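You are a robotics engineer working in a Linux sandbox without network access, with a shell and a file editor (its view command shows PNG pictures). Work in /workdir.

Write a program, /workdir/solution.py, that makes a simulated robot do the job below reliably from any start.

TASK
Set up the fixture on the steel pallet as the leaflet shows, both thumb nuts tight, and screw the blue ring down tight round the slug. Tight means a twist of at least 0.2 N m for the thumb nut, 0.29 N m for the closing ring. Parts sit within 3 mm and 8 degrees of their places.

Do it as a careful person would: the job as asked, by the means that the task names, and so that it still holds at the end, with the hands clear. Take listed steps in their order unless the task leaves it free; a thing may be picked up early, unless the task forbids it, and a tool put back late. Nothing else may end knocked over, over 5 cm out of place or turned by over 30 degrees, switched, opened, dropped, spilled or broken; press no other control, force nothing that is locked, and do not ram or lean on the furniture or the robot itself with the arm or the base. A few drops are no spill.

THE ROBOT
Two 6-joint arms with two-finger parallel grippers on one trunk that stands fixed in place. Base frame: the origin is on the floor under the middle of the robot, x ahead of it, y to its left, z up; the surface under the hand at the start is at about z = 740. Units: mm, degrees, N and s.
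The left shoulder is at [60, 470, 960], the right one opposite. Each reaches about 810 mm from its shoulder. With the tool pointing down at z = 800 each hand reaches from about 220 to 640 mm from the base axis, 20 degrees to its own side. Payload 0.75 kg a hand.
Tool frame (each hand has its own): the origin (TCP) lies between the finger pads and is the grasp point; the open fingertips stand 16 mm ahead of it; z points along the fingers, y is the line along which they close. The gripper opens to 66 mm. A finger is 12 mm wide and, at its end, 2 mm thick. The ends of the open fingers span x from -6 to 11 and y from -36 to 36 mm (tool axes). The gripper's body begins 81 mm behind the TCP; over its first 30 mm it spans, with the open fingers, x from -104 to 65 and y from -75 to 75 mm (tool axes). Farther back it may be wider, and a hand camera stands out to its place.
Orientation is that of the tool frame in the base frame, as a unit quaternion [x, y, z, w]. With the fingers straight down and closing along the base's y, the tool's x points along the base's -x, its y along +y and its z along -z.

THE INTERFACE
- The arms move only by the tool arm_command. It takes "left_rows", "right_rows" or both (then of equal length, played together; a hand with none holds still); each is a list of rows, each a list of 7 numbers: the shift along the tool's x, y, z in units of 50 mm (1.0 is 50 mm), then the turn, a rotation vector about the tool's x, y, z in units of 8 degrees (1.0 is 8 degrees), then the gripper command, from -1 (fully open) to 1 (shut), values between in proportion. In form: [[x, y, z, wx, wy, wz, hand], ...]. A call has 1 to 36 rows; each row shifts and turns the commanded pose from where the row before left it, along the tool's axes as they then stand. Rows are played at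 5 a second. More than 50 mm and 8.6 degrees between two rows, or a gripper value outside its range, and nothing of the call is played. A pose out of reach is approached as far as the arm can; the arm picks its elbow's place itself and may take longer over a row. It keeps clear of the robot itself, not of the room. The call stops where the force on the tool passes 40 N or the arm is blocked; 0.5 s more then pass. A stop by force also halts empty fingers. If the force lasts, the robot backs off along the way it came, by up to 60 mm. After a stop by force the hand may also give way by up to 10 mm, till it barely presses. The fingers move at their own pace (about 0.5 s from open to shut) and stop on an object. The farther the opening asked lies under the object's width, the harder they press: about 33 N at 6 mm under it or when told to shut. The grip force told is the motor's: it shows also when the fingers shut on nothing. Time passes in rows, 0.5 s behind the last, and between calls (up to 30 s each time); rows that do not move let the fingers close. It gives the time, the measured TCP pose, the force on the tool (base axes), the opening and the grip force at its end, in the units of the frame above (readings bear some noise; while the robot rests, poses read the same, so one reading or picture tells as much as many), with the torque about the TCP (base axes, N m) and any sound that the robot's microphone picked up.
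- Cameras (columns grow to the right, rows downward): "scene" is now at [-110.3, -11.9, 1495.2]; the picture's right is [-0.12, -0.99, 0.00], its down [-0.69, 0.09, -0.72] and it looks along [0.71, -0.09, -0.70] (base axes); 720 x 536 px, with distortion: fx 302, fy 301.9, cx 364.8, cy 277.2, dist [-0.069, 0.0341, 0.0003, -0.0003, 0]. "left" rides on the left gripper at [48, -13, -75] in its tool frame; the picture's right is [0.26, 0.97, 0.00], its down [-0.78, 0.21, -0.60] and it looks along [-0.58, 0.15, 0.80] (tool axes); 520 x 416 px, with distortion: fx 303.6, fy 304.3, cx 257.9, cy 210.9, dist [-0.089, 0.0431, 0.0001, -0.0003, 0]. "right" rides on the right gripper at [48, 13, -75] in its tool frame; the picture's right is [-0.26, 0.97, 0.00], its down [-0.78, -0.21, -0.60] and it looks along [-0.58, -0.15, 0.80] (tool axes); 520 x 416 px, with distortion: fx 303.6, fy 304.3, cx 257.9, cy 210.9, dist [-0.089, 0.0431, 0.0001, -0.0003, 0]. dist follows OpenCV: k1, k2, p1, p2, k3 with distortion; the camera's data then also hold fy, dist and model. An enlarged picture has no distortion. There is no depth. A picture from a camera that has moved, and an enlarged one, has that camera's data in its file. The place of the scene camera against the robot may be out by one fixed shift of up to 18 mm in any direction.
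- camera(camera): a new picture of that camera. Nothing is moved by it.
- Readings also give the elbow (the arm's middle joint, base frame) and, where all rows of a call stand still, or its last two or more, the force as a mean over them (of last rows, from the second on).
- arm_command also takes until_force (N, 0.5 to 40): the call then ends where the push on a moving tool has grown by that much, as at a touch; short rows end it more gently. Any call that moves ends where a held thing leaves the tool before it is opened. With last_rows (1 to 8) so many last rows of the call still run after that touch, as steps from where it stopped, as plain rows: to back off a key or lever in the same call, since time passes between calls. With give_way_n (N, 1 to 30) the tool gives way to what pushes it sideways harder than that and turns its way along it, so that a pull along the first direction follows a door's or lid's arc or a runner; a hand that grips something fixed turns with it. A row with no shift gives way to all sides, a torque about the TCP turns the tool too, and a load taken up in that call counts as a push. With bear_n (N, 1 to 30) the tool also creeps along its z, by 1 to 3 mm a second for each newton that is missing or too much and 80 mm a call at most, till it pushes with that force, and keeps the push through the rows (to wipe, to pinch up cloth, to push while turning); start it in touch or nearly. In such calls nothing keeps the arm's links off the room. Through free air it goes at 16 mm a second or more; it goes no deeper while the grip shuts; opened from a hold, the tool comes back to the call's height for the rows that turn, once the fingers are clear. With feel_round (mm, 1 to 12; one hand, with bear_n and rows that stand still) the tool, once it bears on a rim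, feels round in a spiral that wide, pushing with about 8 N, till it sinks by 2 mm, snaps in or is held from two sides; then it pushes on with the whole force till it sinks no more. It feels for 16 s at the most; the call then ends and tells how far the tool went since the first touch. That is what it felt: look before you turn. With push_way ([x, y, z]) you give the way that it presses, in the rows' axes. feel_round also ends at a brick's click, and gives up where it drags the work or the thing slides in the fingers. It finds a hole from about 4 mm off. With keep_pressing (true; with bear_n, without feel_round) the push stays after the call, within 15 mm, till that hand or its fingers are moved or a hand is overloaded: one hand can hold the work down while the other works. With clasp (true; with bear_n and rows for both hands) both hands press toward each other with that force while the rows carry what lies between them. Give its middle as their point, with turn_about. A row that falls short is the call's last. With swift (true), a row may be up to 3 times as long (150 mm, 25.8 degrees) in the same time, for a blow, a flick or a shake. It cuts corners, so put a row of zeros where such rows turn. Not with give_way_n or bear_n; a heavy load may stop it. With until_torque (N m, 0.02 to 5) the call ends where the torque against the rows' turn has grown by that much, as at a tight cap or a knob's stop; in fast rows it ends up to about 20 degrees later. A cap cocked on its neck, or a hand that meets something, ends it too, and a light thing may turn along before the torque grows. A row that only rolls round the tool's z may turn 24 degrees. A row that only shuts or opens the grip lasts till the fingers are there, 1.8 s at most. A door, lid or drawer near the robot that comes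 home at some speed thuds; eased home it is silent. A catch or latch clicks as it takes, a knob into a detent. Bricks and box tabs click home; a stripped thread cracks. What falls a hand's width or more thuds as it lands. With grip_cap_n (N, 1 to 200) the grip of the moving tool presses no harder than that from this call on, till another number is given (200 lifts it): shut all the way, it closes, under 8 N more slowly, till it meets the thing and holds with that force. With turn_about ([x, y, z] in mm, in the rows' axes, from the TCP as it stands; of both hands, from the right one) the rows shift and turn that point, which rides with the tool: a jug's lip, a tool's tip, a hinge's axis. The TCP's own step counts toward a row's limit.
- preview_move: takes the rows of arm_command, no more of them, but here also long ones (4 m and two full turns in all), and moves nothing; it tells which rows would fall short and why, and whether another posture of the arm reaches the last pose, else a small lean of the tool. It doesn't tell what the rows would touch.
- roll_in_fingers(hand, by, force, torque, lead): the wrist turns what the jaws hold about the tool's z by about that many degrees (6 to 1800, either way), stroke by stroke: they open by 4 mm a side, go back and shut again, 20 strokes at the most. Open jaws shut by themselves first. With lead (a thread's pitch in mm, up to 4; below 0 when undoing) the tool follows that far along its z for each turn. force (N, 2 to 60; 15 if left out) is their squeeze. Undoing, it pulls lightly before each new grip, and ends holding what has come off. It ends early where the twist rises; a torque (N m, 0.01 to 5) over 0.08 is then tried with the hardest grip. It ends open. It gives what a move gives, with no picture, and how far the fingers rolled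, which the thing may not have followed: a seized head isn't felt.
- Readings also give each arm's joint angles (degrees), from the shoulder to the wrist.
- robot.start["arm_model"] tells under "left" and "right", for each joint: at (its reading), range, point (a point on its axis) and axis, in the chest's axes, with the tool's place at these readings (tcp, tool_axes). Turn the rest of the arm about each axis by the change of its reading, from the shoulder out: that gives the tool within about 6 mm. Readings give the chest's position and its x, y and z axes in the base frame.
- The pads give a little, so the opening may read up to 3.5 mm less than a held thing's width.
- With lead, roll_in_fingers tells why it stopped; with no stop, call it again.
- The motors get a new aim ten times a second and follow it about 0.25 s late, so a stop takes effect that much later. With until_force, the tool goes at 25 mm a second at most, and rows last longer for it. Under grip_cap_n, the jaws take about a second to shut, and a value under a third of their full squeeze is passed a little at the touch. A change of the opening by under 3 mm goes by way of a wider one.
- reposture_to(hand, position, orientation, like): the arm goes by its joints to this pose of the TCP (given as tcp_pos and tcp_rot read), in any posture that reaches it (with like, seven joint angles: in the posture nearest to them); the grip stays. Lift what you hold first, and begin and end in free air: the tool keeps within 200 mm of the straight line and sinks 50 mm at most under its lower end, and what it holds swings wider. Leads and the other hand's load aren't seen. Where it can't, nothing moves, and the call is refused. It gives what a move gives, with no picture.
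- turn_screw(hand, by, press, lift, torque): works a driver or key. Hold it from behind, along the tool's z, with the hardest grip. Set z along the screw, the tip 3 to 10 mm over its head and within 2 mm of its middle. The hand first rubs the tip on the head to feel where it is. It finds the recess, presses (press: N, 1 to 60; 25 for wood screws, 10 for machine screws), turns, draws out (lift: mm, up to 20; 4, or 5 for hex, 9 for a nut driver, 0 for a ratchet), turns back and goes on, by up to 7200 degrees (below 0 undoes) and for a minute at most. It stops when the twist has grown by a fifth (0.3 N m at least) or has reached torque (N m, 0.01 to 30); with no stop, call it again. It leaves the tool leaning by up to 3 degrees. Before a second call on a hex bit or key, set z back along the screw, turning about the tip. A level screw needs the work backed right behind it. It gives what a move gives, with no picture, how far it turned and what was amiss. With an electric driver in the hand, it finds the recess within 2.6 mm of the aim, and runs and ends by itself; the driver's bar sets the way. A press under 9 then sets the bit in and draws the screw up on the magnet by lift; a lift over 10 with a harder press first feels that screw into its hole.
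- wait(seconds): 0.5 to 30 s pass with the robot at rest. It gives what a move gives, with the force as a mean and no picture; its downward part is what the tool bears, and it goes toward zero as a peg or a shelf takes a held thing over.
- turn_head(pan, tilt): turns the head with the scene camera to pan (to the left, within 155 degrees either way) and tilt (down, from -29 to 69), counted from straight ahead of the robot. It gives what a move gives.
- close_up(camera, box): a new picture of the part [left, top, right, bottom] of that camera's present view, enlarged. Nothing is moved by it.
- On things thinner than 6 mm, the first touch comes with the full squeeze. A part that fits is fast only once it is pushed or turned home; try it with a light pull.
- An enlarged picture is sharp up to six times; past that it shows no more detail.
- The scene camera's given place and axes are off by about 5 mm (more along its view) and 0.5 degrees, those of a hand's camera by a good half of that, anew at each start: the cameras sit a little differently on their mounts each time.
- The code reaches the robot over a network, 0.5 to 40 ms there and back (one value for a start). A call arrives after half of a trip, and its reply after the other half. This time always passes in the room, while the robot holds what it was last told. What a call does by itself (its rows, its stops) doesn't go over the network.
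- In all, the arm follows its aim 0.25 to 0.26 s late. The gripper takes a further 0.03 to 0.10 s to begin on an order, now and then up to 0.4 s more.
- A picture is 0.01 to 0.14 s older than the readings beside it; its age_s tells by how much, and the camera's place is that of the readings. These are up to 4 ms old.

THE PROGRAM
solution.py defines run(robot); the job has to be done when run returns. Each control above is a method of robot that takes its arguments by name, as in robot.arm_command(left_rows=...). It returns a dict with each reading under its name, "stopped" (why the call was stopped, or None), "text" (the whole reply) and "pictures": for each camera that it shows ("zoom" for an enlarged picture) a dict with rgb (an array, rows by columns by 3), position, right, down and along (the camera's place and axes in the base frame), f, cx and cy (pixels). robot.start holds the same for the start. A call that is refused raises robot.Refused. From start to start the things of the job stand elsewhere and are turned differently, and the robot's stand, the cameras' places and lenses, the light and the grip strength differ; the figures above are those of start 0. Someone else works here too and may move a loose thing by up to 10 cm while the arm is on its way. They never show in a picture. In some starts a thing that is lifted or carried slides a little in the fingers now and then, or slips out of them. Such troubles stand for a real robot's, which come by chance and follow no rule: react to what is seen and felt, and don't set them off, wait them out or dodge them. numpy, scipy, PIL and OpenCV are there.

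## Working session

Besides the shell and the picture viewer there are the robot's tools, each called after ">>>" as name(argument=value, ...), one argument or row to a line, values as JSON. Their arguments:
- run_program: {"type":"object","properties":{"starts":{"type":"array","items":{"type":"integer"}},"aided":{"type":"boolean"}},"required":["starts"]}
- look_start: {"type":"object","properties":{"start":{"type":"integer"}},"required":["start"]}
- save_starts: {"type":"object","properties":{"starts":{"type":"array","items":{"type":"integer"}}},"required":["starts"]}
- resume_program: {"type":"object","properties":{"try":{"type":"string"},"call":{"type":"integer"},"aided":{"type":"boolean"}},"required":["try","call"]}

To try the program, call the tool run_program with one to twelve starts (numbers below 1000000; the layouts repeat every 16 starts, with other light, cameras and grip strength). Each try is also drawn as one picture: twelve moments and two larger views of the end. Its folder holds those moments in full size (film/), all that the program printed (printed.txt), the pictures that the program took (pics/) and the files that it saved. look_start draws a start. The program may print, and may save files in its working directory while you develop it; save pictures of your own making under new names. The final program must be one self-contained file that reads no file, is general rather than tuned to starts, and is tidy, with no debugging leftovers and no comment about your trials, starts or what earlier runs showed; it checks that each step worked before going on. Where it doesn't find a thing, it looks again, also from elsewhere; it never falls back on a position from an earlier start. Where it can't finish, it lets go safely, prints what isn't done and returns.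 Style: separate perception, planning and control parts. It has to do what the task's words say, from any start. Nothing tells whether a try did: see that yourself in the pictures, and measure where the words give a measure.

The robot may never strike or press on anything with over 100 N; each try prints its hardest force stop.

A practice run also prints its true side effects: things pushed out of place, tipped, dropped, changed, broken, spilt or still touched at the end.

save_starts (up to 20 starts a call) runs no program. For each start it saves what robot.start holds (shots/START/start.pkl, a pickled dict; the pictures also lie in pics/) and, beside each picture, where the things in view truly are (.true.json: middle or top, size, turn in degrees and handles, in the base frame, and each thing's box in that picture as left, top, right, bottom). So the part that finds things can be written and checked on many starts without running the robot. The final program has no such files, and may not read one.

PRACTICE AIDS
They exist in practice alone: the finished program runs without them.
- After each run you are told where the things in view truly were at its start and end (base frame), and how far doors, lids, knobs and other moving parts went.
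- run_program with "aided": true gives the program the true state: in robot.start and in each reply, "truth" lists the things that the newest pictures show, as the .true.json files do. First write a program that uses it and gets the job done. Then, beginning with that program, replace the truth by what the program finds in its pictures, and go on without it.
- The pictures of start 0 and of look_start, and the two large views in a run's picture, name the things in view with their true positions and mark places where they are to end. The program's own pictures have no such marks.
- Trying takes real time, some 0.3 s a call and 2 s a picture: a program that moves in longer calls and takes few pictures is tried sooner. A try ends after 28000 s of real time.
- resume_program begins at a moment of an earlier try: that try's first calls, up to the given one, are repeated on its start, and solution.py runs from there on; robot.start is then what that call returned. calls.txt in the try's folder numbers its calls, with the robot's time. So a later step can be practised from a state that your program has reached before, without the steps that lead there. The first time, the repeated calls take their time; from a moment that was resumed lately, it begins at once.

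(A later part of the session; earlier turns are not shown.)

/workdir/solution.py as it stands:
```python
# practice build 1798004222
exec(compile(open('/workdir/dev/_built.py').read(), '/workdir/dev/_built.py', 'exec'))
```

>>> run_program(
  starts=[200,216,232,206,222,196,204,192,194,205],
  aided=true,
)

```text
start 200: the program ran to its end; ended at 988 s after 655 calls; force stops 0; side effects: none; picture: runs/040_start200/film.png
truly, at the start (base frame, mm): dowel pin middle [365.0, -55.0, 778.0], turned -90.0 degrees; dowel pin middle [567.0, -119.0, 778.0], turned -92.0 degrees; riser plate middle [380.0, 180.0, 760.0], turned -180.0 degrees; chuck body middle [619.0, 99.0, 774.0], turned 104.0 degrees; soft jaw middle [450.0, -235.0, 777.0], turned -90.0 degrees; soft jaw middle [450.0, -310.0, 777.0], turned -90.0 degrees; slim aluminium slug middle [263.0, -270.0, 752.0], turned -90.0 degrees; thumb nut middle [434.0, 43.0, 766.0], turned 103.0 degrees; thumb nut middle [532.0, -172.0, 766.0], turned -19.0 degrees; closing ring middle [400.0, -275.0, 773.0], turned 180.0 degrees; steel pallet middle [450.0, -100.0, 792.0], turned -90.0 degrees; fixture kit board middle [460.0, -100.0, 759.0], turned -90.0 degrees; knurled collet nut middle [540.0, 280.0, 752.0], turned 90.0 degrees; white banded end mill middle [559.0, 349.0, 781.0], turned -90.0 degrees; knurled collet nut middle [606.0, 280.0, 752.0], turned 90.0 degrees
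truly, at the end (base frame, mm): dowel pin middle [450.0, -62.0, 784.0], turned -57.0 degrees; dowel pin middle [449.0, -138.0, 784.0], turned -34.0 degrees; riser plate middle [450.0, -100.0, 787.0], turned 90.0 degrees; chuck body middle [450.0, -100.0, 812.0], turned 90.0 degrees; soft jaw middle [460.0, -100.0, 825.0], turned -90.0 degrees; slim aluminium slug middle [449.0, -100.0, 835.0], turned 97.0 degrees; thumb nut middle [449.0, -38.0, 814.0], turned 93.0 degrees; thumb nut middle [449.0, -162.0, 814.0], turned -44.0 degrees; closing ring middle [450.0, -100.0, 833.0], turned 175.0 degrees; white banded end mill middle [559.0, 349.0, 781.0], turned -90.0 degrees; yellow collet middle [559.0, 401.0, 760.0], turned -90.0 degrees; yellow banded spot drill middle [607.0, 349.0, 781.0], turned -90.0 degrees; blue collet middle [607.0, 401.0, 760.0], turned -90.0 degrees; knurled collet nut middle [540.0, 280.0, 752.0], turned 90.0 degrees; red banded ball mill middle [655.0, 349.0, 781.0], turned -90.0 degrees; red collet middle [655.0, 401.0, 760.0], turned -90.0 degrees
A thumb nut bears a twist of 0.33 N m.
Trying again, because the nut slipped out of the fingers.
A thumb nut bears a twist of 0.31 N m.
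The ring bears a twist of 0.52 N m.
The fixture is set up, and both nuts and the ring are tight.
real 1441 cpu 185

start 216: the program ran to its end; ended at 1053 s after 689 calls; force stops 0; side effects: none; picture: runs/040_start216/film.png
truly, at the start (base frame, mm): dowel pin middle [365.0, -55.0, 778.0], turned -90.0 degrees; dowel pin middle [567.0, -119.0, 778.0], turned -92.0 degrees; riser plate middle [380.0, 180.0, 760.0], turned -180.0 degrees; chuck body middle [619.0, 98.0, 774.0], turned 104.0 degrees; soft jaw middle [450.0, -235.0, 777.0], turned -90.0 degrees; soft jaw middle [450.0, -310.0, 777.0], turned -90.0 degrees; slim aluminium slug middle [262.0, -270.0, 752.0], turned -90.0 degrees; thumb nut middle [434.0, 43.0, 766.0], turned 103.0 degrees; thumb nut middle [532.0, -172.0, 766.0], turned -19.0 degrees; closing ring middle [400.0, -275.0, 773.0], turned 180.0 degrees; steel pallet middle [450.0, -100.0, 792.0], turned -90.0 degrees; fixture kit board middle [460.0, -100.0, 759.0], turned -90.0 degrees; knurled collet nut middle [540.0, 280.0, 752.0], turned 90.0 degrees; knurled collet nut middle [606.0, 280.0, 752.0], turned 90.0 degrees; white banded end mill middle [559.0, 349.0, 781.0], turned -90.0 degrees
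truly, at the end (base frame, mm): dowel pin middle [450.0, -62.0, 784.0], turned -59.0 degrees; dowel pin middle [450.0, -138.0, 784.0], turned -33.0 degrees; riser plate middle [450.0, -100.0, 787.0], turned 90.0 degrees; chuck body middle [450.0, -100.0, 812.0], turned 90.0 degrees; soft jaw middle [460.0, -100.0, 825.0], turned -90.0 degrees; slim aluminium slug middle [451.0, -100.0, 835.0], turned -80.0 degrees; thumb nut middle [450.0, -38.0, 814.0], turned 56.0 degrees; thumb nut middle [449.0, -162.0, 814.0], turned -40.0 degrees; closing ring middle [450.0, -100.0, 833.0], turned 165.0 degrees; yellow collet middle [559.0, 401.0, 760.0], turned -90.0 degrees; white banded end mill middle [559.0, 349.0, 781.0], turned -90.0 degrees; blue collet middle [607.0, 401.0, 760.0], turned -90.0 degrees; yellow banded spot drill middle [607.0, 349.0, 781.0], turned -90.0 degrees; knurled collet nut middle [540.0, 280.0, 752.0], turned 90.0 degrees; red collet middle [655.0, 401.0, 760.0], turned -90.0 degrees; red banded ball mill middle [655.0, 349.0, 781.0], turned -90.0 degrees
Trying again, because the riser is not where it was.
A thumb nut bears a twist of 0.36 N m.
Trying again, because a thumb nut does not go in.
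A thumb nut bears a twist of 0.32 N m.
The ring bears a twist of 0.53 N m.
The fixture is set up, and both nuts and the ring are tight.
real 1597 cpu 245

start 232: the program ran to its end; ended at 1001 s after 662 calls; force stops 0; side effects: none; picture: runs/040_start232/film.png
truly, at the start (base frame, mm): dowel pin middle [365.0, -55.0, 778.0], turned -90.0 degrees; dowel pin middle [567.0, -119.0, 778.0], turned -92.0 degrees; riser plate middle [380.0, 180.0, 760.0], turned -180.0 degrees; chuck body middle [619.0, 98.0, 774.0], turned 104.0 degrees; soft jaw middle [450.0, -235.0, 777.0], turned -90.0 degrees; soft jaw middle [450.0, -310.0, 777.0], turned -90.0 degrees; slim aluminium slug middle [262.0, -270.0, 752.0], turned -90.0 degrees; thumb nut middle [434.0, 43.0, 766.0], turned 103.0 degrees; thumb nut middle [532.0, -172.0, 766.0], turned -19.0 degrees; closing ring middle [400.0, -275.0, 773.0], turned 180.0 degrees; steel pallet middle [450.0, -100.0, 792.0], turned -90.0 degrees; fixture kit board middle [460.0, -100.0, 759.0], turned -90.0 degrees; knurled collet nut middle [540.0, 280.0, 752.0], turned 90.0 degrees; knurled collet nut middle [606.0, 280.0, 752.0], turned 90.0 degrees; white banded end mill middle [559.0, 349.0, 781.0], turned -90.0 degrees; yellow banded spot drill middle [607.0, 349.0, 781.0], turned -90.0 degrees
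truly, at the end (base frame, mm): dowel pin middle [450.0, -138.0, 784.0], turned -44.0 degrees; dowel pin middle [450.0, -62.0, 784.0], turned -61.0 degrees; riser plate middle [450.0, -100.0, 787.0], turned 90.0 degrees; chuck body middle [450.0, -100.0, 812.0], turned 90.0 degrees; soft jaw middle [460.0, -100.0, 825.0], turned -90.0 degrees; slim aluminium slug middle [450.0, -100.0, 835.0], turned -78.0 degrees; thumb nut middle [450.0, -38.0, 814.0], turned 83.0 degrees; thumb nut middle [449.0, -162.0, 814.0], turned -23.0 degrees; closing ring middle [450.0, -100.0, 833.0], turned -179.0 degrees; white banded end mill middle [559.0, 349.0, 781.0], turned -90.0 degrees; yellow collet middle [559.0, 401.0, 760.0], turned -90.0 degrees; yellow banded spot drill middle [607.0, 349.0, 781.0], turned -90.0 degrees; blue collet middle [607.0, 401.0, 760.0], turned -90.0 degrees; knurled collet nut middle [540.0, 280.0, 752.0], turned 90.0 degrees; red collet middle [655.0, 401.0, 760.0], turned -90.0 degrees; red banded ball mill middle [655.0, 349.0, 781.0], turned -90.0 degrees
A thumb nut bears a twist of 0.30 N m.
A thumb nut bears a twist of 0.32 N m.
The ring bears a twist of 0.49 N m.
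The fixture is set up, and both nuts and the ring are tight.
real 1469 cpu 198

start 206: the program ran to its end; ended at 930 s after 632 calls; force stops 0; side effects: none; picture: runs/040_start206/film.png
truly, at the start (base frame, mm): dowel pin middle [470.0, 215.0, 778.0], turned -169.0 degrees; dowel pin middle [511.0, 215.0, 778.0], turned -15.0 degrees; riser plate middle [495.0, 315.0, 765.0], turned -27.0 degrees; chuck body middle [541.0, 16.0, 776.0], turned -97.0 degrees; soft jaw middle [400.0, -85.0, 777.0], turned -90.0 degrees; soft jaw middle [400.0, -160.0, 777.0], turned -90.0 degrees; slim aluminium slug middle [550.0, 171.0, 787.0], turned 94.0 degrees; thumb nut middle [417.0, -262.0, 748.0], turned -85.0 degrees; thumb nut middle [352.0, -160.0, 766.0], turned 86.0 degrees; closing ring middle [528.0, -173.0, 773.0], turned 92.0 degrees; steel pallet middle [400.0, 50.0, 792.0], turned -90.0 degrees; fixture kit board middle [410.0, 50.0, 759.0], turned -90.0 degrees; knurled collet nut middle [490.0, 430.0, 752.0], turned 90.0 degrees; white banded end mill middle [509.0, 499.0, 781.0], turned -90.0 degrees; knurled collet nut middle [556.0, 430.0, 752.0], turned 90.0 degrees; yellow banded spot drill middle [557.0, 499.0, 781.0], turned -90.0 degrees
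truly, at the end (base frame, mm): dowel pin middle [399.0, 12.0, 784.0], turned 125.0 degrees; dowel pin middle [399.0, 88.0, 784.0], turned -78.0 degrees; riser plate middle [399.0, 50.0, 787.0], turned -90.0 degrees; chuck body middle [400.0, 50.0, 812.0], turned -90.0 degrees; slim aluminium slug middle [399.0, 50.0, 835.0], turned 35.0 degrees; thumb nut middle [400.0, 112.0, 814.0], turned 76.0 degrees; thumb nut middle [399.0, -12.0, 814.0], turned 68.0 degrees; closing ring middle [400.0, 50.0, 833.0], turned 100.0 degrees; white banded end mill middle [509.0, 499.0, 781.0], turned -90.0 degrees; knurled collet nut middle [490.0, 430.0, 752.0], turned 90.0 degrees; yellow collet middle [509.0, 551.0, 760.0], turned -90.0 degrees; yellow banded spot drill middle [557.0, 499.0, 781.0], turned -90.0 degrees; knurled collet nut middle [556.0, 430.0, 752.0], turned 90.0 degrees; blue collet middle [557.0, 551.0, 760.0], turned -90.0 degrees; red banded ball mill middle [605.0, 499.0, 781.0], turned -90.0 degrees; red collet middle [605.0, 551.0, 760.0], turned -90.0 degrees
A thumb nut bears a twist of 0.30 N m.
A thumb nut bears a twist of 0.28 N m.
The ring bears a twist of 0.54 N m.
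The fixture is set up, and both nuts and the ring are tight.
real 1402 cpu 164

start 222: the program ran to its end; ended at 979 s after 662 calls; force stops 0; side effects: none; picture: runs/040_start222/film.png
truly, at the start (base frame, mm): dowel pin middle [470.0, 215.0, 778.0], turned -169.0 degrees; dowel pin middle [511.0, 215.0, 778.0], turned -15.0 degrees; riser plate middle [495.0, 315.0, 765.0], turned -27.0 degrees; chuck body middle [541.0, 16.0, 776.0], turned -97.0 degrees; soft jaw middle [400.0, -85.0, 777.0], turned -90.0 degrees; soft jaw middle [400.0, -160.0, 777.0], turned -90.0 degrees; slim aluminium slug middle [550.0, 171.0, 787.0], turned 94.0 degrees; thumb nut middle [417.0, -262.0, 748.0], turned -85.0 degrees; thumb nut middle [352.0, -160.0, 766.0], turned 86.0 degrees; closing ring middle [528.0, -173.0, 773.0], turned 92.0 degrees; steel pallet middle [400.0, 50.0, 792.0], turned -90.0 degrees; fixture kit board middle [410.0, 50.0, 759.0], turned -90.0 degrees; knurled collet nut middle [490.0, 430.0, 752.0], turned 90.0 degrees; knurled collet nut middle [556.0, 430.0, 752.0], turned 90.0 degrees; white banded end mill middle [509.0, 499.0, 781.0], turned -90.0 degrees; fixture leaflet middle [705.0, 132.0, 873.0], turned -88.0 degrees
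truly, at the end (base frame, mm): dowel pin middle [400.0, 88.0, 784.0], turned 129.0 degrees; dowel pin middle [400.0, 12.0, 784.0], turned -79.0 degrees; riser plate middle [400.0, 50.0, 787.0], turned -90.0 degrees; chuck body middle [401.0, 49.0, 812.0], turned -90.0 degrees; slim aluminium slug middle [401.0, 49.0, 835.0], turned 64.0 degrees; thumb nut middle [400.0, 112.0, 814.0], turned 57.0 degrees; thumb nut middle [399.0, -12.0, 814.0], turned 83.0 degrees; closing ring middle [401.0, 49.0, 833.0], turned 104.0 degrees; white banded end mill middle [509.0, 499.0, 781.0], turned -90.0 degrees; knurled collet nut middle [490.0, 430.0, 752.0], turned 90.0 degrees; yellow collet middle [509.0, 551.0, 760.0], turned -90.0 degrees; yellow banded spot drill middle [557.0, 499.0, 781.0], turned -90.0 degrees; knurled collet nut middle [556.0, 430.0, 752.0], turned 90.0 degrees; blue collet middle [557.0, 551.0, 760.0], turned -90.0 degrees; red banded ball mill middle [605.0, 499.0, 781.0], turned -90.0 degrees; red collet middle [605.0, 551.0, 760.0], turned -90.0 degrees
A thumb nut bears a twist of 0.30 N m.
A thumb nut bears a twist of 0.32 N m.
The ring bears a twist of 0.52 N m.
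The fixture is set up, and both nuts and the ring are tight.
real 1429 cpu 173

start 196: the program ran to its end; ended at 1134 s after 690 calls; force stops 0; side effects: none; picture: runs/040_start196/film.png
truly, at the start (base frame, mm): dowel pin middle [412.0, 249.0, 778.0], turned 80.0 degrees; dowel pin middle [333.0, 281.0, 778.0], turned 109.0 degrees; riser plate middle [507.0, 227.0, 765.0], turned -84.0 degrees; chuck body middle [635.0, 161.0, 768.0], turned 94.0 degrees; soft jaw middle [450.0, -85.0, 777.0], turned -90.0 degrees; soft jaw middle [450.0, -160.0, 777.0], turned -90.0 degrees; slim aluminium slug middle [397.0, 165.0, 787.0], turned -135.0 degrees; thumb nut middle [605.0, -49.0, 766.0], turned 146.0 degrees; thumb nut middle [446.0, -240.0, 748.0], turned -163.0 degrees; closing ring middle [529.0, -202.0, 773.0], turned -160.0 degrees; steel pallet middle [450.0, 50.0, 792.0], turned -90.0 degrees; fixture kit board middle [460.0, 50.0, 759.0], turned -90.0 degrees
truly, at the end (base frame, mm): dowel pin middle [450.0, 88.0, 784.0], turned 17.0 degrees; dowel pin middle [449.0, 12.0, 784.0], turned 33.0 degrees; riser plate middle [449.0, 50.0, 787.0], turned -91.0 degrees; chuck body middle [450.0, 49.0, 812.0], turned 89.0 degrees; soft jaw middle [460.0, 49.0, 825.0], turned -92.0 degrees; soft jaw middle [440.0, 49.0, 825.0], turned 90.0 degrees; slim aluminium slug middle [451.0, 50.0, 835.0], turned -136.0 degrees; thumb nut middle [450.0, 112.0, 814.0], turned 137.0 degrees; thumb nut middle [449.0, -12.0, 814.0], turned 142.0 degrees; closing ring middle [450.0, 49.0, 833.0], turned -144.0 degrees; white banded end mill middle [559.0, 499.0, 781.0], turned -90.0 degrees; knurled collet nut middle [540.0, 430.0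, 752.0], turned 90.0 degrees; yellow collet middle [559.0, 551.0, 760.0], turned -90.0 degrees; yellow banded spot drill middle [607.0, 499.0, 781.0], turned -90.0 degrees; knurled collet nut middle [606.0, 430.0, 752.0], turned 90.0 degrees; blue collet middle [607.0, 551.0, 760.0], turned -90.0 degrees
A thumb nut bears a twist of 0.31 N m.
A thumb nut bears a twist of 0.36 N m.
The ring bears a twist of 0.54 N m.
The fixture is set up, and both nuts and the ring are tight.
real 1617 cpu 145

start 204: the program ran to its end; ended at 865 s after 592 calls; force stops 0; side effects: none; picture: runs/040_start204/film.png
truly, at the start (base frame, mm): dowel pin middle [331.0, -130.0, 778.0], turned -25.0 degrees; dowel pin middle [491.0, -65.0, 778.0], turned -136.0 degrees; riser plate middle [348.0, 244.0, 759.0], turned 18.0 degrees; chuck body middle [541.0, 44.0, 776.0], turned -179.0 degrees; soft jaw middle [400.0, -185.0, 777.0], turned -90.0 degrees; soft jaw middle [400.0, -260.0, 777.0], turned -90.0 degrees; slim aluminium slug middle [444.0, -262.0, 787.0], turned 9.0 degrees; thumb nut middle [548.0, -303.0, 766.0], turned -1.0 degrees; thumb nut middle [358.0, -273.0, 766.0], turned -159.0 degrees; closing ring middle [553.0, -99.0, 773.0], turned -121.0 degrees; steel pallet middle [400.0, -50.0, 792.0], turned -90.0 degrees; fixture kit board middle [410.0, -50.0, 759.0], turned -90.0 degrees; fixture leaflet middle [730.0, 75.0, 873.0], turned -90.0 degrees; knurled collet nut middle [490.0, 330.0, 752.0], turned 90.0 degrees; knurled collet nut middle [556.0, 330.0, 752.0], turned 90.0 degrees
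truly, at the end (base frame, mm): dowel pin middle [400.0, -88.0, 784.0], turned 20.0 degrees; dowel pin middle [400.0, -12.0, 784.0], turned -106.0 degrees; riser plate middle [399.0, -51.0, 787.0], turned 90.0 degrees; chuck body middle [400.0, -50.0, 812.0], turned 90.0 degrees; soft jaw middle [389.0, -50.0, 825.0], turned 89.0 degrees; soft jaw middle [410.0, -50.0, 825.0], turned -91.0 degrees; slim aluminium slug middle [399.0, -50.0, 835.0], turned 24.0 degrees; thumb nut middle [399.0, 12.0, 814.0], turned -8.0 degrees; thumb nut middle [399.0, -112.0, 814.0], turned -165.0 degrees; closing ring middle [400.0, -50.0, 833.0], turned -140.0 degrees; white banded end mill middle [509.0, 399.0, 781.0], turned -90.0 degrees; yellow collet middle [509.0, 451.0, 760.0], turned -90.0 degrees; yellow banded spot drill middle [557.0, 399.0, 781.0], turned -90.0 degrees; knurled collet nut middle [490.0, 330.0, 752.0], turned 90.0 degrees; blue collet middle [557.0, 451.0, 760.0], turned -90.0 degrees; red banded ball mill middle [605.0, 399.0, 781.0], turned -90.0 degrees
Trying again, because the arm was stopped: stopped in row 9 (left hand): the arm was blocked; the commanded pose is now the measured one.
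Trying again, because the chuck is not where it was.
A thumb nut bears a twist of 0.34 N m.
A thumb nut bears a twist of 0.33 N m.
The ring bears a twist of 0.54 N m.
The fixture is set up, and both nuts and the ring are tight.
real 1328 cpu 144

start 192: the program ran to its end; ended at 779 s after 518 calls; force stops 0; side effects: none; picture: runs/040_start192/film.png
truly, at the start (base frame, mm): dowel pin middle [330.0, -83.0, 778.0], turned 179.0 degrees; dowel pin middle [284.0, 174.0, 778.0], turned 12.0 degrees; riser plate middle [395.0, 135.0, 765.0], turned -90.0 degrees; chuck body middle [541.0, 228.0, 775.0], turned -93.0 degrees; soft jaw middle [400.0, -185.0, 777.0], turned -90.0 degrees; soft jaw middle [400.0, -260.0, 777.0], turned -90.0 degrees; slim aluminium slug middle [534.0, -77.0, 787.0], turned 17.0 degrees; thumb nut middle [533.0, -345.0, 748.0], turned 95.0 degrees; thumb nut middle [487.0, -65.0, 766.0], turned 14.0 degrees; closing ring middle [445.0, -339.0, 765.0], turned 173.0 degrees; steel pallet middle [400.0, -50.0, 792.0], turned -90.0 degrees; fixture kit board middle [410.0, -50.0, 759.0], turned -90.0 degrees
truly, at the end (base frame, mm): dowel pin middle [400.0, -89.0, 784.0], turned -148.0 degrees; dowel pin middle [400.0, -13.0, 784.0], turned -79.0 degrees; riser plate middle [400.0, -50.0, 787.0], turned 90.0 degrees; chuck body middle [401.0, -51.0, 812.0], turned -90.0 degrees; soft jaw middle [391.0, -51.0, 825.0], turned 90.0 degrees; soft jaw middle [411.0, -50.0, 825.0], turned -89.0 degrees; slim aluminium slug middle [401.0, -50.0, 835.0], turned 19.0 degrees; thumb nut middle [400.0, -112.0, 814.0], turned 61.0 degrees; thumb nut middle [400.0, 12.0, 814.0], turned -8.0 degrees; closing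 ring middle [401.0, -51.0, 833.0], turned -70.0 degrees; white banded end mill middle [509.0, 399.0, 781.0], turned -90.0 degrees; yellow collet middle [509.0, 451.0, 760.0], turned -90.0 degrees; yellow banded spot drill middle [557.0, 399.0, 781.0], turned -90.0 degrees; knurled collet nut middle [490.0, 330.0, 752.0], turned 90.0 degrees; blue collet middle [557.0, 451.0, 760.0], turned -90.0 degrees; red banded ball mill middle [605.0, 399.0, 781.0], turned -90.0 degrees
A thumb nut bears a twist of 0.33 N m.
A thumb nut bears a twist of 0.34 N m.
The ring bears a twist of 0.55 N m.
The fixture is set up, and both nuts and the ring are tight.
real 1146 cpu 130

start 194: the program ran to its end; ended at 1127 s after 714 calls; force stops 0; side effects: none; picture: runs/040_start194/film.png
truly, at the start (base frame, mm): dowel pin middle [347.0, -24.0, 778.0], turned 150.0 degrees; dowel pin middle [380.0, -202.0, 778.0], turned 134.0 degrees; riser plate middle [450.0, 164.0, 765.0], turned -78.0 degrees; chuck body middle [582.0, 219.0, 776.0], turned 178.0 degrees; soft jaw middle [450.0, -185.0, 777.0], turned -90.0 degrees; soft jaw middle [450.0, -260.0, 777.0], turned -90.0 degrees; slim aluminium slug middle [411.0, -353.0, 752.0], turned 0.0 degrees; thumb nut middle [333.0, -337.0, 748.0], turned -134.0 degrees; thumb nut middle [622.0, -308.0, 751.0], turned -49.0 degrees; closing ring middle [315.0, -172.0, 773.0], turned -107.0 degrees; steel pallet middle [450.0, -50.0, 792.0], turned -90.0 degrees; fixture kit board middle [460.0, -50.0, 759.0], turned -90.0 degrees; knurled collet nut middle [540.0, 330.0, 752.0], turned 90.0 degrees; knurled collet nut middle [606.0, 330.0, 752.0], turned 90.0 degrees
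truly, at the end (base frame, mm): dowel pin middle [450.0, -88.0, 784.0], turned 178.0 degrees; dowel pin middle [450.0, -12.0, 784.0], turned 168.0 degrees; riser plate middle [450.0, -51.0, 787.0], turned -90.0 degrees; chuck body middle [450.0, -51.0, 812.0], turned 90.0 degrees; soft jaw middle [440.0, -51.0, 825.0], turned 91.0 degrees; soft jaw middle [460.0, -51.0, 825.0], turned -91.0 degrees; slim aluminium slug middle [450.0, -51.0, 835.0], turned 143.0 degrees; thumb nut middle [449.0, -112.0, 814.0], turned 143.0 degrees; thumb nut middle [450.0, 12.0, 814.0], turned -85.0 degrees; closing ring middle [450.0, -51.0, 833.0], turned -134.0 degrees; white banded end mill middle [559.0, 399.0, 781.0], turned -90.0 degrees; yellow collet middle [559.0, 451.0, 760.0], turned -90.0 degrees; knurled collet nut middle [540.0, 330.0, 752.0], turned 90.0 degrees; yellow banded spot drill middle [607.0, 399.0, 781.0], turned -90.0 degrees; blue collet middle [607.0, 451.0, 760.0], turned -90.0 degrees; knurled collet nut middle [606.0, 330.0, 752.0], turned 90.0 degrees
A thumb nut bears a twist of 0.29 N m.
A thumb nut bears a twist of 0.23 N m.
The ring bears a twist of 0.49 N m.
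The fixture is set up, and both nuts and the ring are tight.
real 1598 cpu 155

start 205: the program ran to its end; ended at 1159 s after 751 calls; force stops 0; side effects: none; picture: runs/040_start205/film.png
truly, at the start (base frame, mm): dowel pin middle [289.0, 188.0, 778.0], turned -116.0 degrees; dowel pin middle [322.0, 50.0, 778.0], turned 175.0 degrees; riser plate middle [395.0, 235.0, 765.0], turned -90.0 degrees; chuck body middle [510.0, 288.0, 776.0], turned 51.0 degrees; soft jaw middle [400.0, -85.0, 777.0], turned -90.0 degrees; soft jaw middle [400.0, -160.0, 777.0], turned -90.0 degrees; slim aluminium slug middle [475.0, -146.0, 787.0], turned -75.0 degrees; thumb nut middle [573.0, 63.0, 751.0], turned 36.0 degrees; thumb nut middle [536.0, -39.0, 766.0], turned 35.0 degrees; closing ring middle [263.0, -225.0, 765.0], turned 102.0 degrees; steel pallet middle [400.0, 50.0, 792.0], turned -90.0 degrees; fixture kit board middle [410.0, 50.0, 759.0], turned -90.0 degrees; knurled collet nut middle [490.0, 430.0, 752.0], turned 90.0 degrees; knurled collet nut middle [556.0, 430.0, 752.0], turned 90.0 degrees; white banded end mill middle [509.0, 499.0, 781.0], turned -90.0 degrees; yellow banded spot drill middle [557.0, 499.0, 781.0], turned -90.0 degrees
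truly, at the end (base frame, mm): dowel pin middle [400.0, 12.0, 784.0], turned -162.0 degrees; dowel pin middle [400.0, 88.0, 784.0], turned 146.0 degrees; riser plate middle [400.0, 50.0, 787.0], turned -90.0 degrees; chuck body middle [400.0, 50.0, 812.0], turned 90.0 degrees; slim aluminium slug middle [401.0, 50.0, 835.0], turned -63.0 degrees; thumb nut middle [400.0, 113.0, 814.0], turned -169.0 degrees; thumb nut middle [400.0, -11.0, 814.0], turned 9.0 degrees; closing ring middle [400.0, 50.0, 833.0], turned -110.0 degrees; white banded end mill middle [509.0, 499.0, 781.0], turned -90.0 degrees; knurled collet nut middle [490.0, 430.0, 752.0], turned 90.0 degrees; yellow collet middle [509.0, 551.0, 760.0], turned -90.0 degrees; yellow banded spot drill middle [557.0, 499.0, 781.0], turned -90.0 degrees; knurled collet nut middle [556.0, 430.0, 752.0], turned 90.0 degrees; blue collet middle [557.0, 551.0, 760.0], turned -90.0 degrees; red banded ball mill middle [605.0, 499.0, 781.0], turned -90.0 degrees; red collet middle [605.0, 551.0, 760.0], turned -90.0 degrees
Trying again, because the chuck is not where it was.
A thumb nut bears a twist of 0.32 N m.
A thumb nut bears a twist of 0.32 N m.
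Trying again, because the jaw slipped out of the fingers.
The ring bears a twist of 0.53 N m.
The fixture is set up, and both nuts and the ring are tight.
real 1651 cpu 264
```

```bash
cd /workdir; cp -r src /tmp/src_040; grep -H "draw in" runs/040_*/log.txt | cut -c6-100; sed -n '/CHECKPOINT chuck/,/CHECKPOINT nut/p' runs/040_start204/log.txt | sed -E 's/ +/ /g' | cut -c1-200 | head -16; echo; awk '/^SCREW/{n++} n==2' runs/040_start194/log.txt | sed -E 's/ +/ /g' | awk '/tighten/{printf "%s:%s ",$2,$3; next} /stroke/{next} {print substr($0,1,150)} /BORNE/{exit}'
```

```text
040_start200/log.txt:   draw in [573.7  132.03 822.84] 0.9008380825954143
040_start206/log.txt:   draw in [513.65  46.74 825.03] 0.9023618222840051
040_start216/log.txt:   draw in [567.92 115.19 836.09] 0.8994027124785269
040_start222/log.txt:   draw in [499.79  54.91 826.03] 0.9032690781535119
CHECKPOINT chuck 114
PLAN chuck left cost 2.45 lean -27 depth 7 seat True [540.19 41.72 775.82] [0. 0. 1.] [399.69 -52.97 794. ] [-0. 0. 1.]
 look17 c117 t155 l d [-1.8 1.9 -1.7 0.1 -0.2 0. ] q0.78 chuck0.83 0.5s
 look18 c120 t159 l d [-0.2 -0. -0.2 0.1 0. 0. ] q0.76 chuck0.80 0.2s
 CALL 124 arm_command {} | t: 167.0 / left joints allow a turn about the tool's z of: [180.0, -160.0] / stops so far: 1 / stopped in row 9 (left hand): the arm was blocked; the commanded pose is now t
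SETBACK the arm was stopped: stopped in row 9 (left hand): the arm was blocked; the commanded pose is now the measured one
 look19 c129 t178 l d [ 0.5 0.2 -0.1 0.3 -0. -0. ] q0.68 chuck0.81 hold [ 0.2 0.2 -0.1 0.3 -0.2 0.1] 1.1s
SURVEY2 c141 4s pallet0.86 holder0.97 ring0.77 slug0.76 jaw0.80 nut0.80 nut0.76 chuck0.89 jaw0.72 missing []
PLAN chuck right cost 0.00 lean 0 depth 7 seat True [307.89 -53.35 775.9 ] [-0. -0. 1.] [399.52 -52.88 794. ] [-0. 0. 1.]
 look20 c144 t200 r d [-0.1 -0.3 -0.5 -0.1 0. -0.1] q0.61 chuck0.23![ 3 67 -1]t0/0 0.5s
SETBACK the chuck is not where it was
SURVEY3 c152 3s pallet0.86 holder0.97 ring0.77 slug0.76 jaw0.80 nut0.80 nut0.76 jaw0.72 chuck0.88 missing []
PLAN chuck right cost 0.00 lean 0 depth 7 seat True [ 305.95 -121.08 775.9 ] [-0. -0. 1.] [399.53 -52.87 794. ] [-0. 0. 1.]
 look21 c155 t216 r d [-0.1 0.2 -0.1 -0.2 -0. -0.1] q0.85 chuck0.87 1.5s
 look22 c158 t220 r d [ 0.3 0.1 -0. 0. -0. -0. ] q0.85 chuck0.87 0.5s
 look23 c166 t230 r d [-0.6 0.1 0.6 -0. -0. 0.1] q0.91 pallet0.95 chuck0.87 hold [-0. -0.2 -0.1 0.3 -0.4 0.1] 1.0s

SCREW a thumb nut left -10 125.0
 look40 c322 t454 l d [-0.7 -0.3 0.3 -0. -0. -0.1] q0.78 nut0.81 1.1s
 gauge 8.6 [-0.69 -0.28] 0.4 0.81
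 look41 c326 t457 l d [ 0. 0. -0.3 0. -0. -0. ] q0.82 nut0.86 pin0.50 0.9s
 gauge 8.6 [-0.74 -0.38] 0.2 0.86
 look42 c359 t544 l d [-0.1 0.3 0. 0. 0.1 0. ] q0.80 nut0.85 pin0.46 1.2s
 gauge 6.4 [-0.72 -0.39] 0.1 0.85
 look43 c388 t613 l d [ 0. -0.2 -0. -0.1 -0. -0. ] q0.80 nut0.83 pin0.50 1.1s
 gauge 4.8 [-0.66 -0.4 ] 0.2 0.83
 look44 c415 t681 l d [-0. -0.2 -0. 0. -0.1 -0. ] q0.79 nut0.84 pin0.49 1.1s
 gauge 3.1 [-0.69 -0.43] 0.2 0.84
 look45 c451 t764 l d [ 0.2 0.2 0.1 -0. -0. -0. ] q0.83 nut0.86 pin0.56 1.0s
 gauge 1.3 [-0.73 -0.42] 0.1 0.86
 CALL 461 arm_command {'until_torque': 0.13} | t: 786.9 / left joints allow a turn about the tool's z of: [220.0, -130.0] / stopped in row 6 (left han
 look46 c466 t790 l d [-0. 0.1 -0.1 0. -0. 0. ] q0.85 nut0.87 pin0.77 1.0s
 gauge 1.0 [-0.73 -0.28] 0.0 0.87
3.0:0.17 5.6:0.19 7.9:0.13 10.9:0.13 13.9:0.09 16.9:0.09 19.9:0.19 22.2:0.26 23.8:0.35 24.6:0.25 26.2:0.31 27.2:0.26 28.8:0.26 30.4:0.24 32.1:0.17 34.7:0.22 36.7:0.15 39.5:0.18 41.9:0.07 44.9:0.07  quick None [-0.23 1.74 16.98] [-8.6 8.4 3. ]
 look47 c494 t818 l d [-0.1 -0.1 -0.2 -0. 0. 0. ] q0.87 nut0.88 pin0.92 1.1s
 gauge 0.8 [-0.67 -0.25] 0.0 0.88
3.0:0.20 5.2:0.17 7.8:0.14 10.7:0.10 13.7:0.11 16.7:0.04 19.7:0.18 22.1:0.23 24.0:0.31 25.0:0.31 26.0:0.36 26.8:0.27 28.2:0.30 29.4:0.32 30.2:0.28 31.6:0.19 33.9:0.26 35.5:0.23 37.4:0.20 39.6:0.19 41.9:0.14 44.8:0.10  quick None [-0.31 1.92 19.09] [-4.2 5.3 3.1]
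 look48 c525 t848 l d [-0.2 0.2 0.2 0. 0.1 0. ] q0.88 nut0.89 pin0.91 1.0s
 gauge 0.7 [-0.64 -0.27] 0.1 0.89
3.0:0.25 4.7:0.21 6.8:0.20 9.0:0.19 11.3:0.17 13.9:0.14 16.8:0.03 19.8:0.04 22.8:0.19 25.1:0.19 27.4:0.32 28.3:0.34 29.1:0.26 30.7:0.27 32.1:0.23 34.0:0.24 35.8:0.19 38.1:0.20 40.4:0.15 43.1:0.12  quick None [-1.08 2.69 19.45] [-5.5 6. -0.3]
 look49 c553 t876 l d [ 0.1 -0.1 -0.2 -0. -0. -0. ] q0.87 nut0.88 pin0.90 1.0s
 gauge 0.8 [-0.63 -0.3 ] 0.0 0.88
BORNE a thumb nut 0.23499999999999996
```

```bash
cd /workdir && ls && ls runs | tail -5 && wc -l src/* && grep -n "draw_in" -r src && cat dev/build.py
```

```text
dev
pics
runs
shots
solution.py
src
start0
tab.py
v
040_start205
040_start206
040_start216
040_start222
040_start232
   266 src/a_geometry.py
   159 src/b_models.py
   311 src/c_vision.py
   397 src/d_survey.py
   335 src/e_world.py
    75 src/f_kinematics.py
   285 src/g_arm.py
   450 src/h_plan.py
   536 src/i_job.py
  2814 total
src/i_job.py:115:                    return self.draw_in(arm)
src/i_job.py:119:    def draw_in(self, arm):
import sys,glob,time
src=''.join(open(f).read() for f in sorted(glob.glob('/workdir/src/[a-z]_*.py')))
if len(sys.argv)>1:
    src="import os\nos.environ['OPENBLAS_NUM_THREADS']='1'\n"+src+'\n_run = globals().get("run")\ndef main(robot): _run(robot)\n'+open('/workdir/dev/hooks.py').read()+''.join(open(f'/workdir/dev/{a}.py').read() for a in sys.argv[1:] if a!='-')
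    open('/workdir/dev/_built.py','w').write(src)
    src=f"# practice build {time.time():.0f}\nexec(compile(open('/workdir/dev/_built.py').read(), '/workdir/dev/_built.py', 'exec'))\n"
else:
    src=''.join(l for l in src.splitlines(True) if not l.lstrip().startswith('say(') and not l.rstrip().endswith('# dev'))
open('/workdir/solution.py','w').write(src)
```

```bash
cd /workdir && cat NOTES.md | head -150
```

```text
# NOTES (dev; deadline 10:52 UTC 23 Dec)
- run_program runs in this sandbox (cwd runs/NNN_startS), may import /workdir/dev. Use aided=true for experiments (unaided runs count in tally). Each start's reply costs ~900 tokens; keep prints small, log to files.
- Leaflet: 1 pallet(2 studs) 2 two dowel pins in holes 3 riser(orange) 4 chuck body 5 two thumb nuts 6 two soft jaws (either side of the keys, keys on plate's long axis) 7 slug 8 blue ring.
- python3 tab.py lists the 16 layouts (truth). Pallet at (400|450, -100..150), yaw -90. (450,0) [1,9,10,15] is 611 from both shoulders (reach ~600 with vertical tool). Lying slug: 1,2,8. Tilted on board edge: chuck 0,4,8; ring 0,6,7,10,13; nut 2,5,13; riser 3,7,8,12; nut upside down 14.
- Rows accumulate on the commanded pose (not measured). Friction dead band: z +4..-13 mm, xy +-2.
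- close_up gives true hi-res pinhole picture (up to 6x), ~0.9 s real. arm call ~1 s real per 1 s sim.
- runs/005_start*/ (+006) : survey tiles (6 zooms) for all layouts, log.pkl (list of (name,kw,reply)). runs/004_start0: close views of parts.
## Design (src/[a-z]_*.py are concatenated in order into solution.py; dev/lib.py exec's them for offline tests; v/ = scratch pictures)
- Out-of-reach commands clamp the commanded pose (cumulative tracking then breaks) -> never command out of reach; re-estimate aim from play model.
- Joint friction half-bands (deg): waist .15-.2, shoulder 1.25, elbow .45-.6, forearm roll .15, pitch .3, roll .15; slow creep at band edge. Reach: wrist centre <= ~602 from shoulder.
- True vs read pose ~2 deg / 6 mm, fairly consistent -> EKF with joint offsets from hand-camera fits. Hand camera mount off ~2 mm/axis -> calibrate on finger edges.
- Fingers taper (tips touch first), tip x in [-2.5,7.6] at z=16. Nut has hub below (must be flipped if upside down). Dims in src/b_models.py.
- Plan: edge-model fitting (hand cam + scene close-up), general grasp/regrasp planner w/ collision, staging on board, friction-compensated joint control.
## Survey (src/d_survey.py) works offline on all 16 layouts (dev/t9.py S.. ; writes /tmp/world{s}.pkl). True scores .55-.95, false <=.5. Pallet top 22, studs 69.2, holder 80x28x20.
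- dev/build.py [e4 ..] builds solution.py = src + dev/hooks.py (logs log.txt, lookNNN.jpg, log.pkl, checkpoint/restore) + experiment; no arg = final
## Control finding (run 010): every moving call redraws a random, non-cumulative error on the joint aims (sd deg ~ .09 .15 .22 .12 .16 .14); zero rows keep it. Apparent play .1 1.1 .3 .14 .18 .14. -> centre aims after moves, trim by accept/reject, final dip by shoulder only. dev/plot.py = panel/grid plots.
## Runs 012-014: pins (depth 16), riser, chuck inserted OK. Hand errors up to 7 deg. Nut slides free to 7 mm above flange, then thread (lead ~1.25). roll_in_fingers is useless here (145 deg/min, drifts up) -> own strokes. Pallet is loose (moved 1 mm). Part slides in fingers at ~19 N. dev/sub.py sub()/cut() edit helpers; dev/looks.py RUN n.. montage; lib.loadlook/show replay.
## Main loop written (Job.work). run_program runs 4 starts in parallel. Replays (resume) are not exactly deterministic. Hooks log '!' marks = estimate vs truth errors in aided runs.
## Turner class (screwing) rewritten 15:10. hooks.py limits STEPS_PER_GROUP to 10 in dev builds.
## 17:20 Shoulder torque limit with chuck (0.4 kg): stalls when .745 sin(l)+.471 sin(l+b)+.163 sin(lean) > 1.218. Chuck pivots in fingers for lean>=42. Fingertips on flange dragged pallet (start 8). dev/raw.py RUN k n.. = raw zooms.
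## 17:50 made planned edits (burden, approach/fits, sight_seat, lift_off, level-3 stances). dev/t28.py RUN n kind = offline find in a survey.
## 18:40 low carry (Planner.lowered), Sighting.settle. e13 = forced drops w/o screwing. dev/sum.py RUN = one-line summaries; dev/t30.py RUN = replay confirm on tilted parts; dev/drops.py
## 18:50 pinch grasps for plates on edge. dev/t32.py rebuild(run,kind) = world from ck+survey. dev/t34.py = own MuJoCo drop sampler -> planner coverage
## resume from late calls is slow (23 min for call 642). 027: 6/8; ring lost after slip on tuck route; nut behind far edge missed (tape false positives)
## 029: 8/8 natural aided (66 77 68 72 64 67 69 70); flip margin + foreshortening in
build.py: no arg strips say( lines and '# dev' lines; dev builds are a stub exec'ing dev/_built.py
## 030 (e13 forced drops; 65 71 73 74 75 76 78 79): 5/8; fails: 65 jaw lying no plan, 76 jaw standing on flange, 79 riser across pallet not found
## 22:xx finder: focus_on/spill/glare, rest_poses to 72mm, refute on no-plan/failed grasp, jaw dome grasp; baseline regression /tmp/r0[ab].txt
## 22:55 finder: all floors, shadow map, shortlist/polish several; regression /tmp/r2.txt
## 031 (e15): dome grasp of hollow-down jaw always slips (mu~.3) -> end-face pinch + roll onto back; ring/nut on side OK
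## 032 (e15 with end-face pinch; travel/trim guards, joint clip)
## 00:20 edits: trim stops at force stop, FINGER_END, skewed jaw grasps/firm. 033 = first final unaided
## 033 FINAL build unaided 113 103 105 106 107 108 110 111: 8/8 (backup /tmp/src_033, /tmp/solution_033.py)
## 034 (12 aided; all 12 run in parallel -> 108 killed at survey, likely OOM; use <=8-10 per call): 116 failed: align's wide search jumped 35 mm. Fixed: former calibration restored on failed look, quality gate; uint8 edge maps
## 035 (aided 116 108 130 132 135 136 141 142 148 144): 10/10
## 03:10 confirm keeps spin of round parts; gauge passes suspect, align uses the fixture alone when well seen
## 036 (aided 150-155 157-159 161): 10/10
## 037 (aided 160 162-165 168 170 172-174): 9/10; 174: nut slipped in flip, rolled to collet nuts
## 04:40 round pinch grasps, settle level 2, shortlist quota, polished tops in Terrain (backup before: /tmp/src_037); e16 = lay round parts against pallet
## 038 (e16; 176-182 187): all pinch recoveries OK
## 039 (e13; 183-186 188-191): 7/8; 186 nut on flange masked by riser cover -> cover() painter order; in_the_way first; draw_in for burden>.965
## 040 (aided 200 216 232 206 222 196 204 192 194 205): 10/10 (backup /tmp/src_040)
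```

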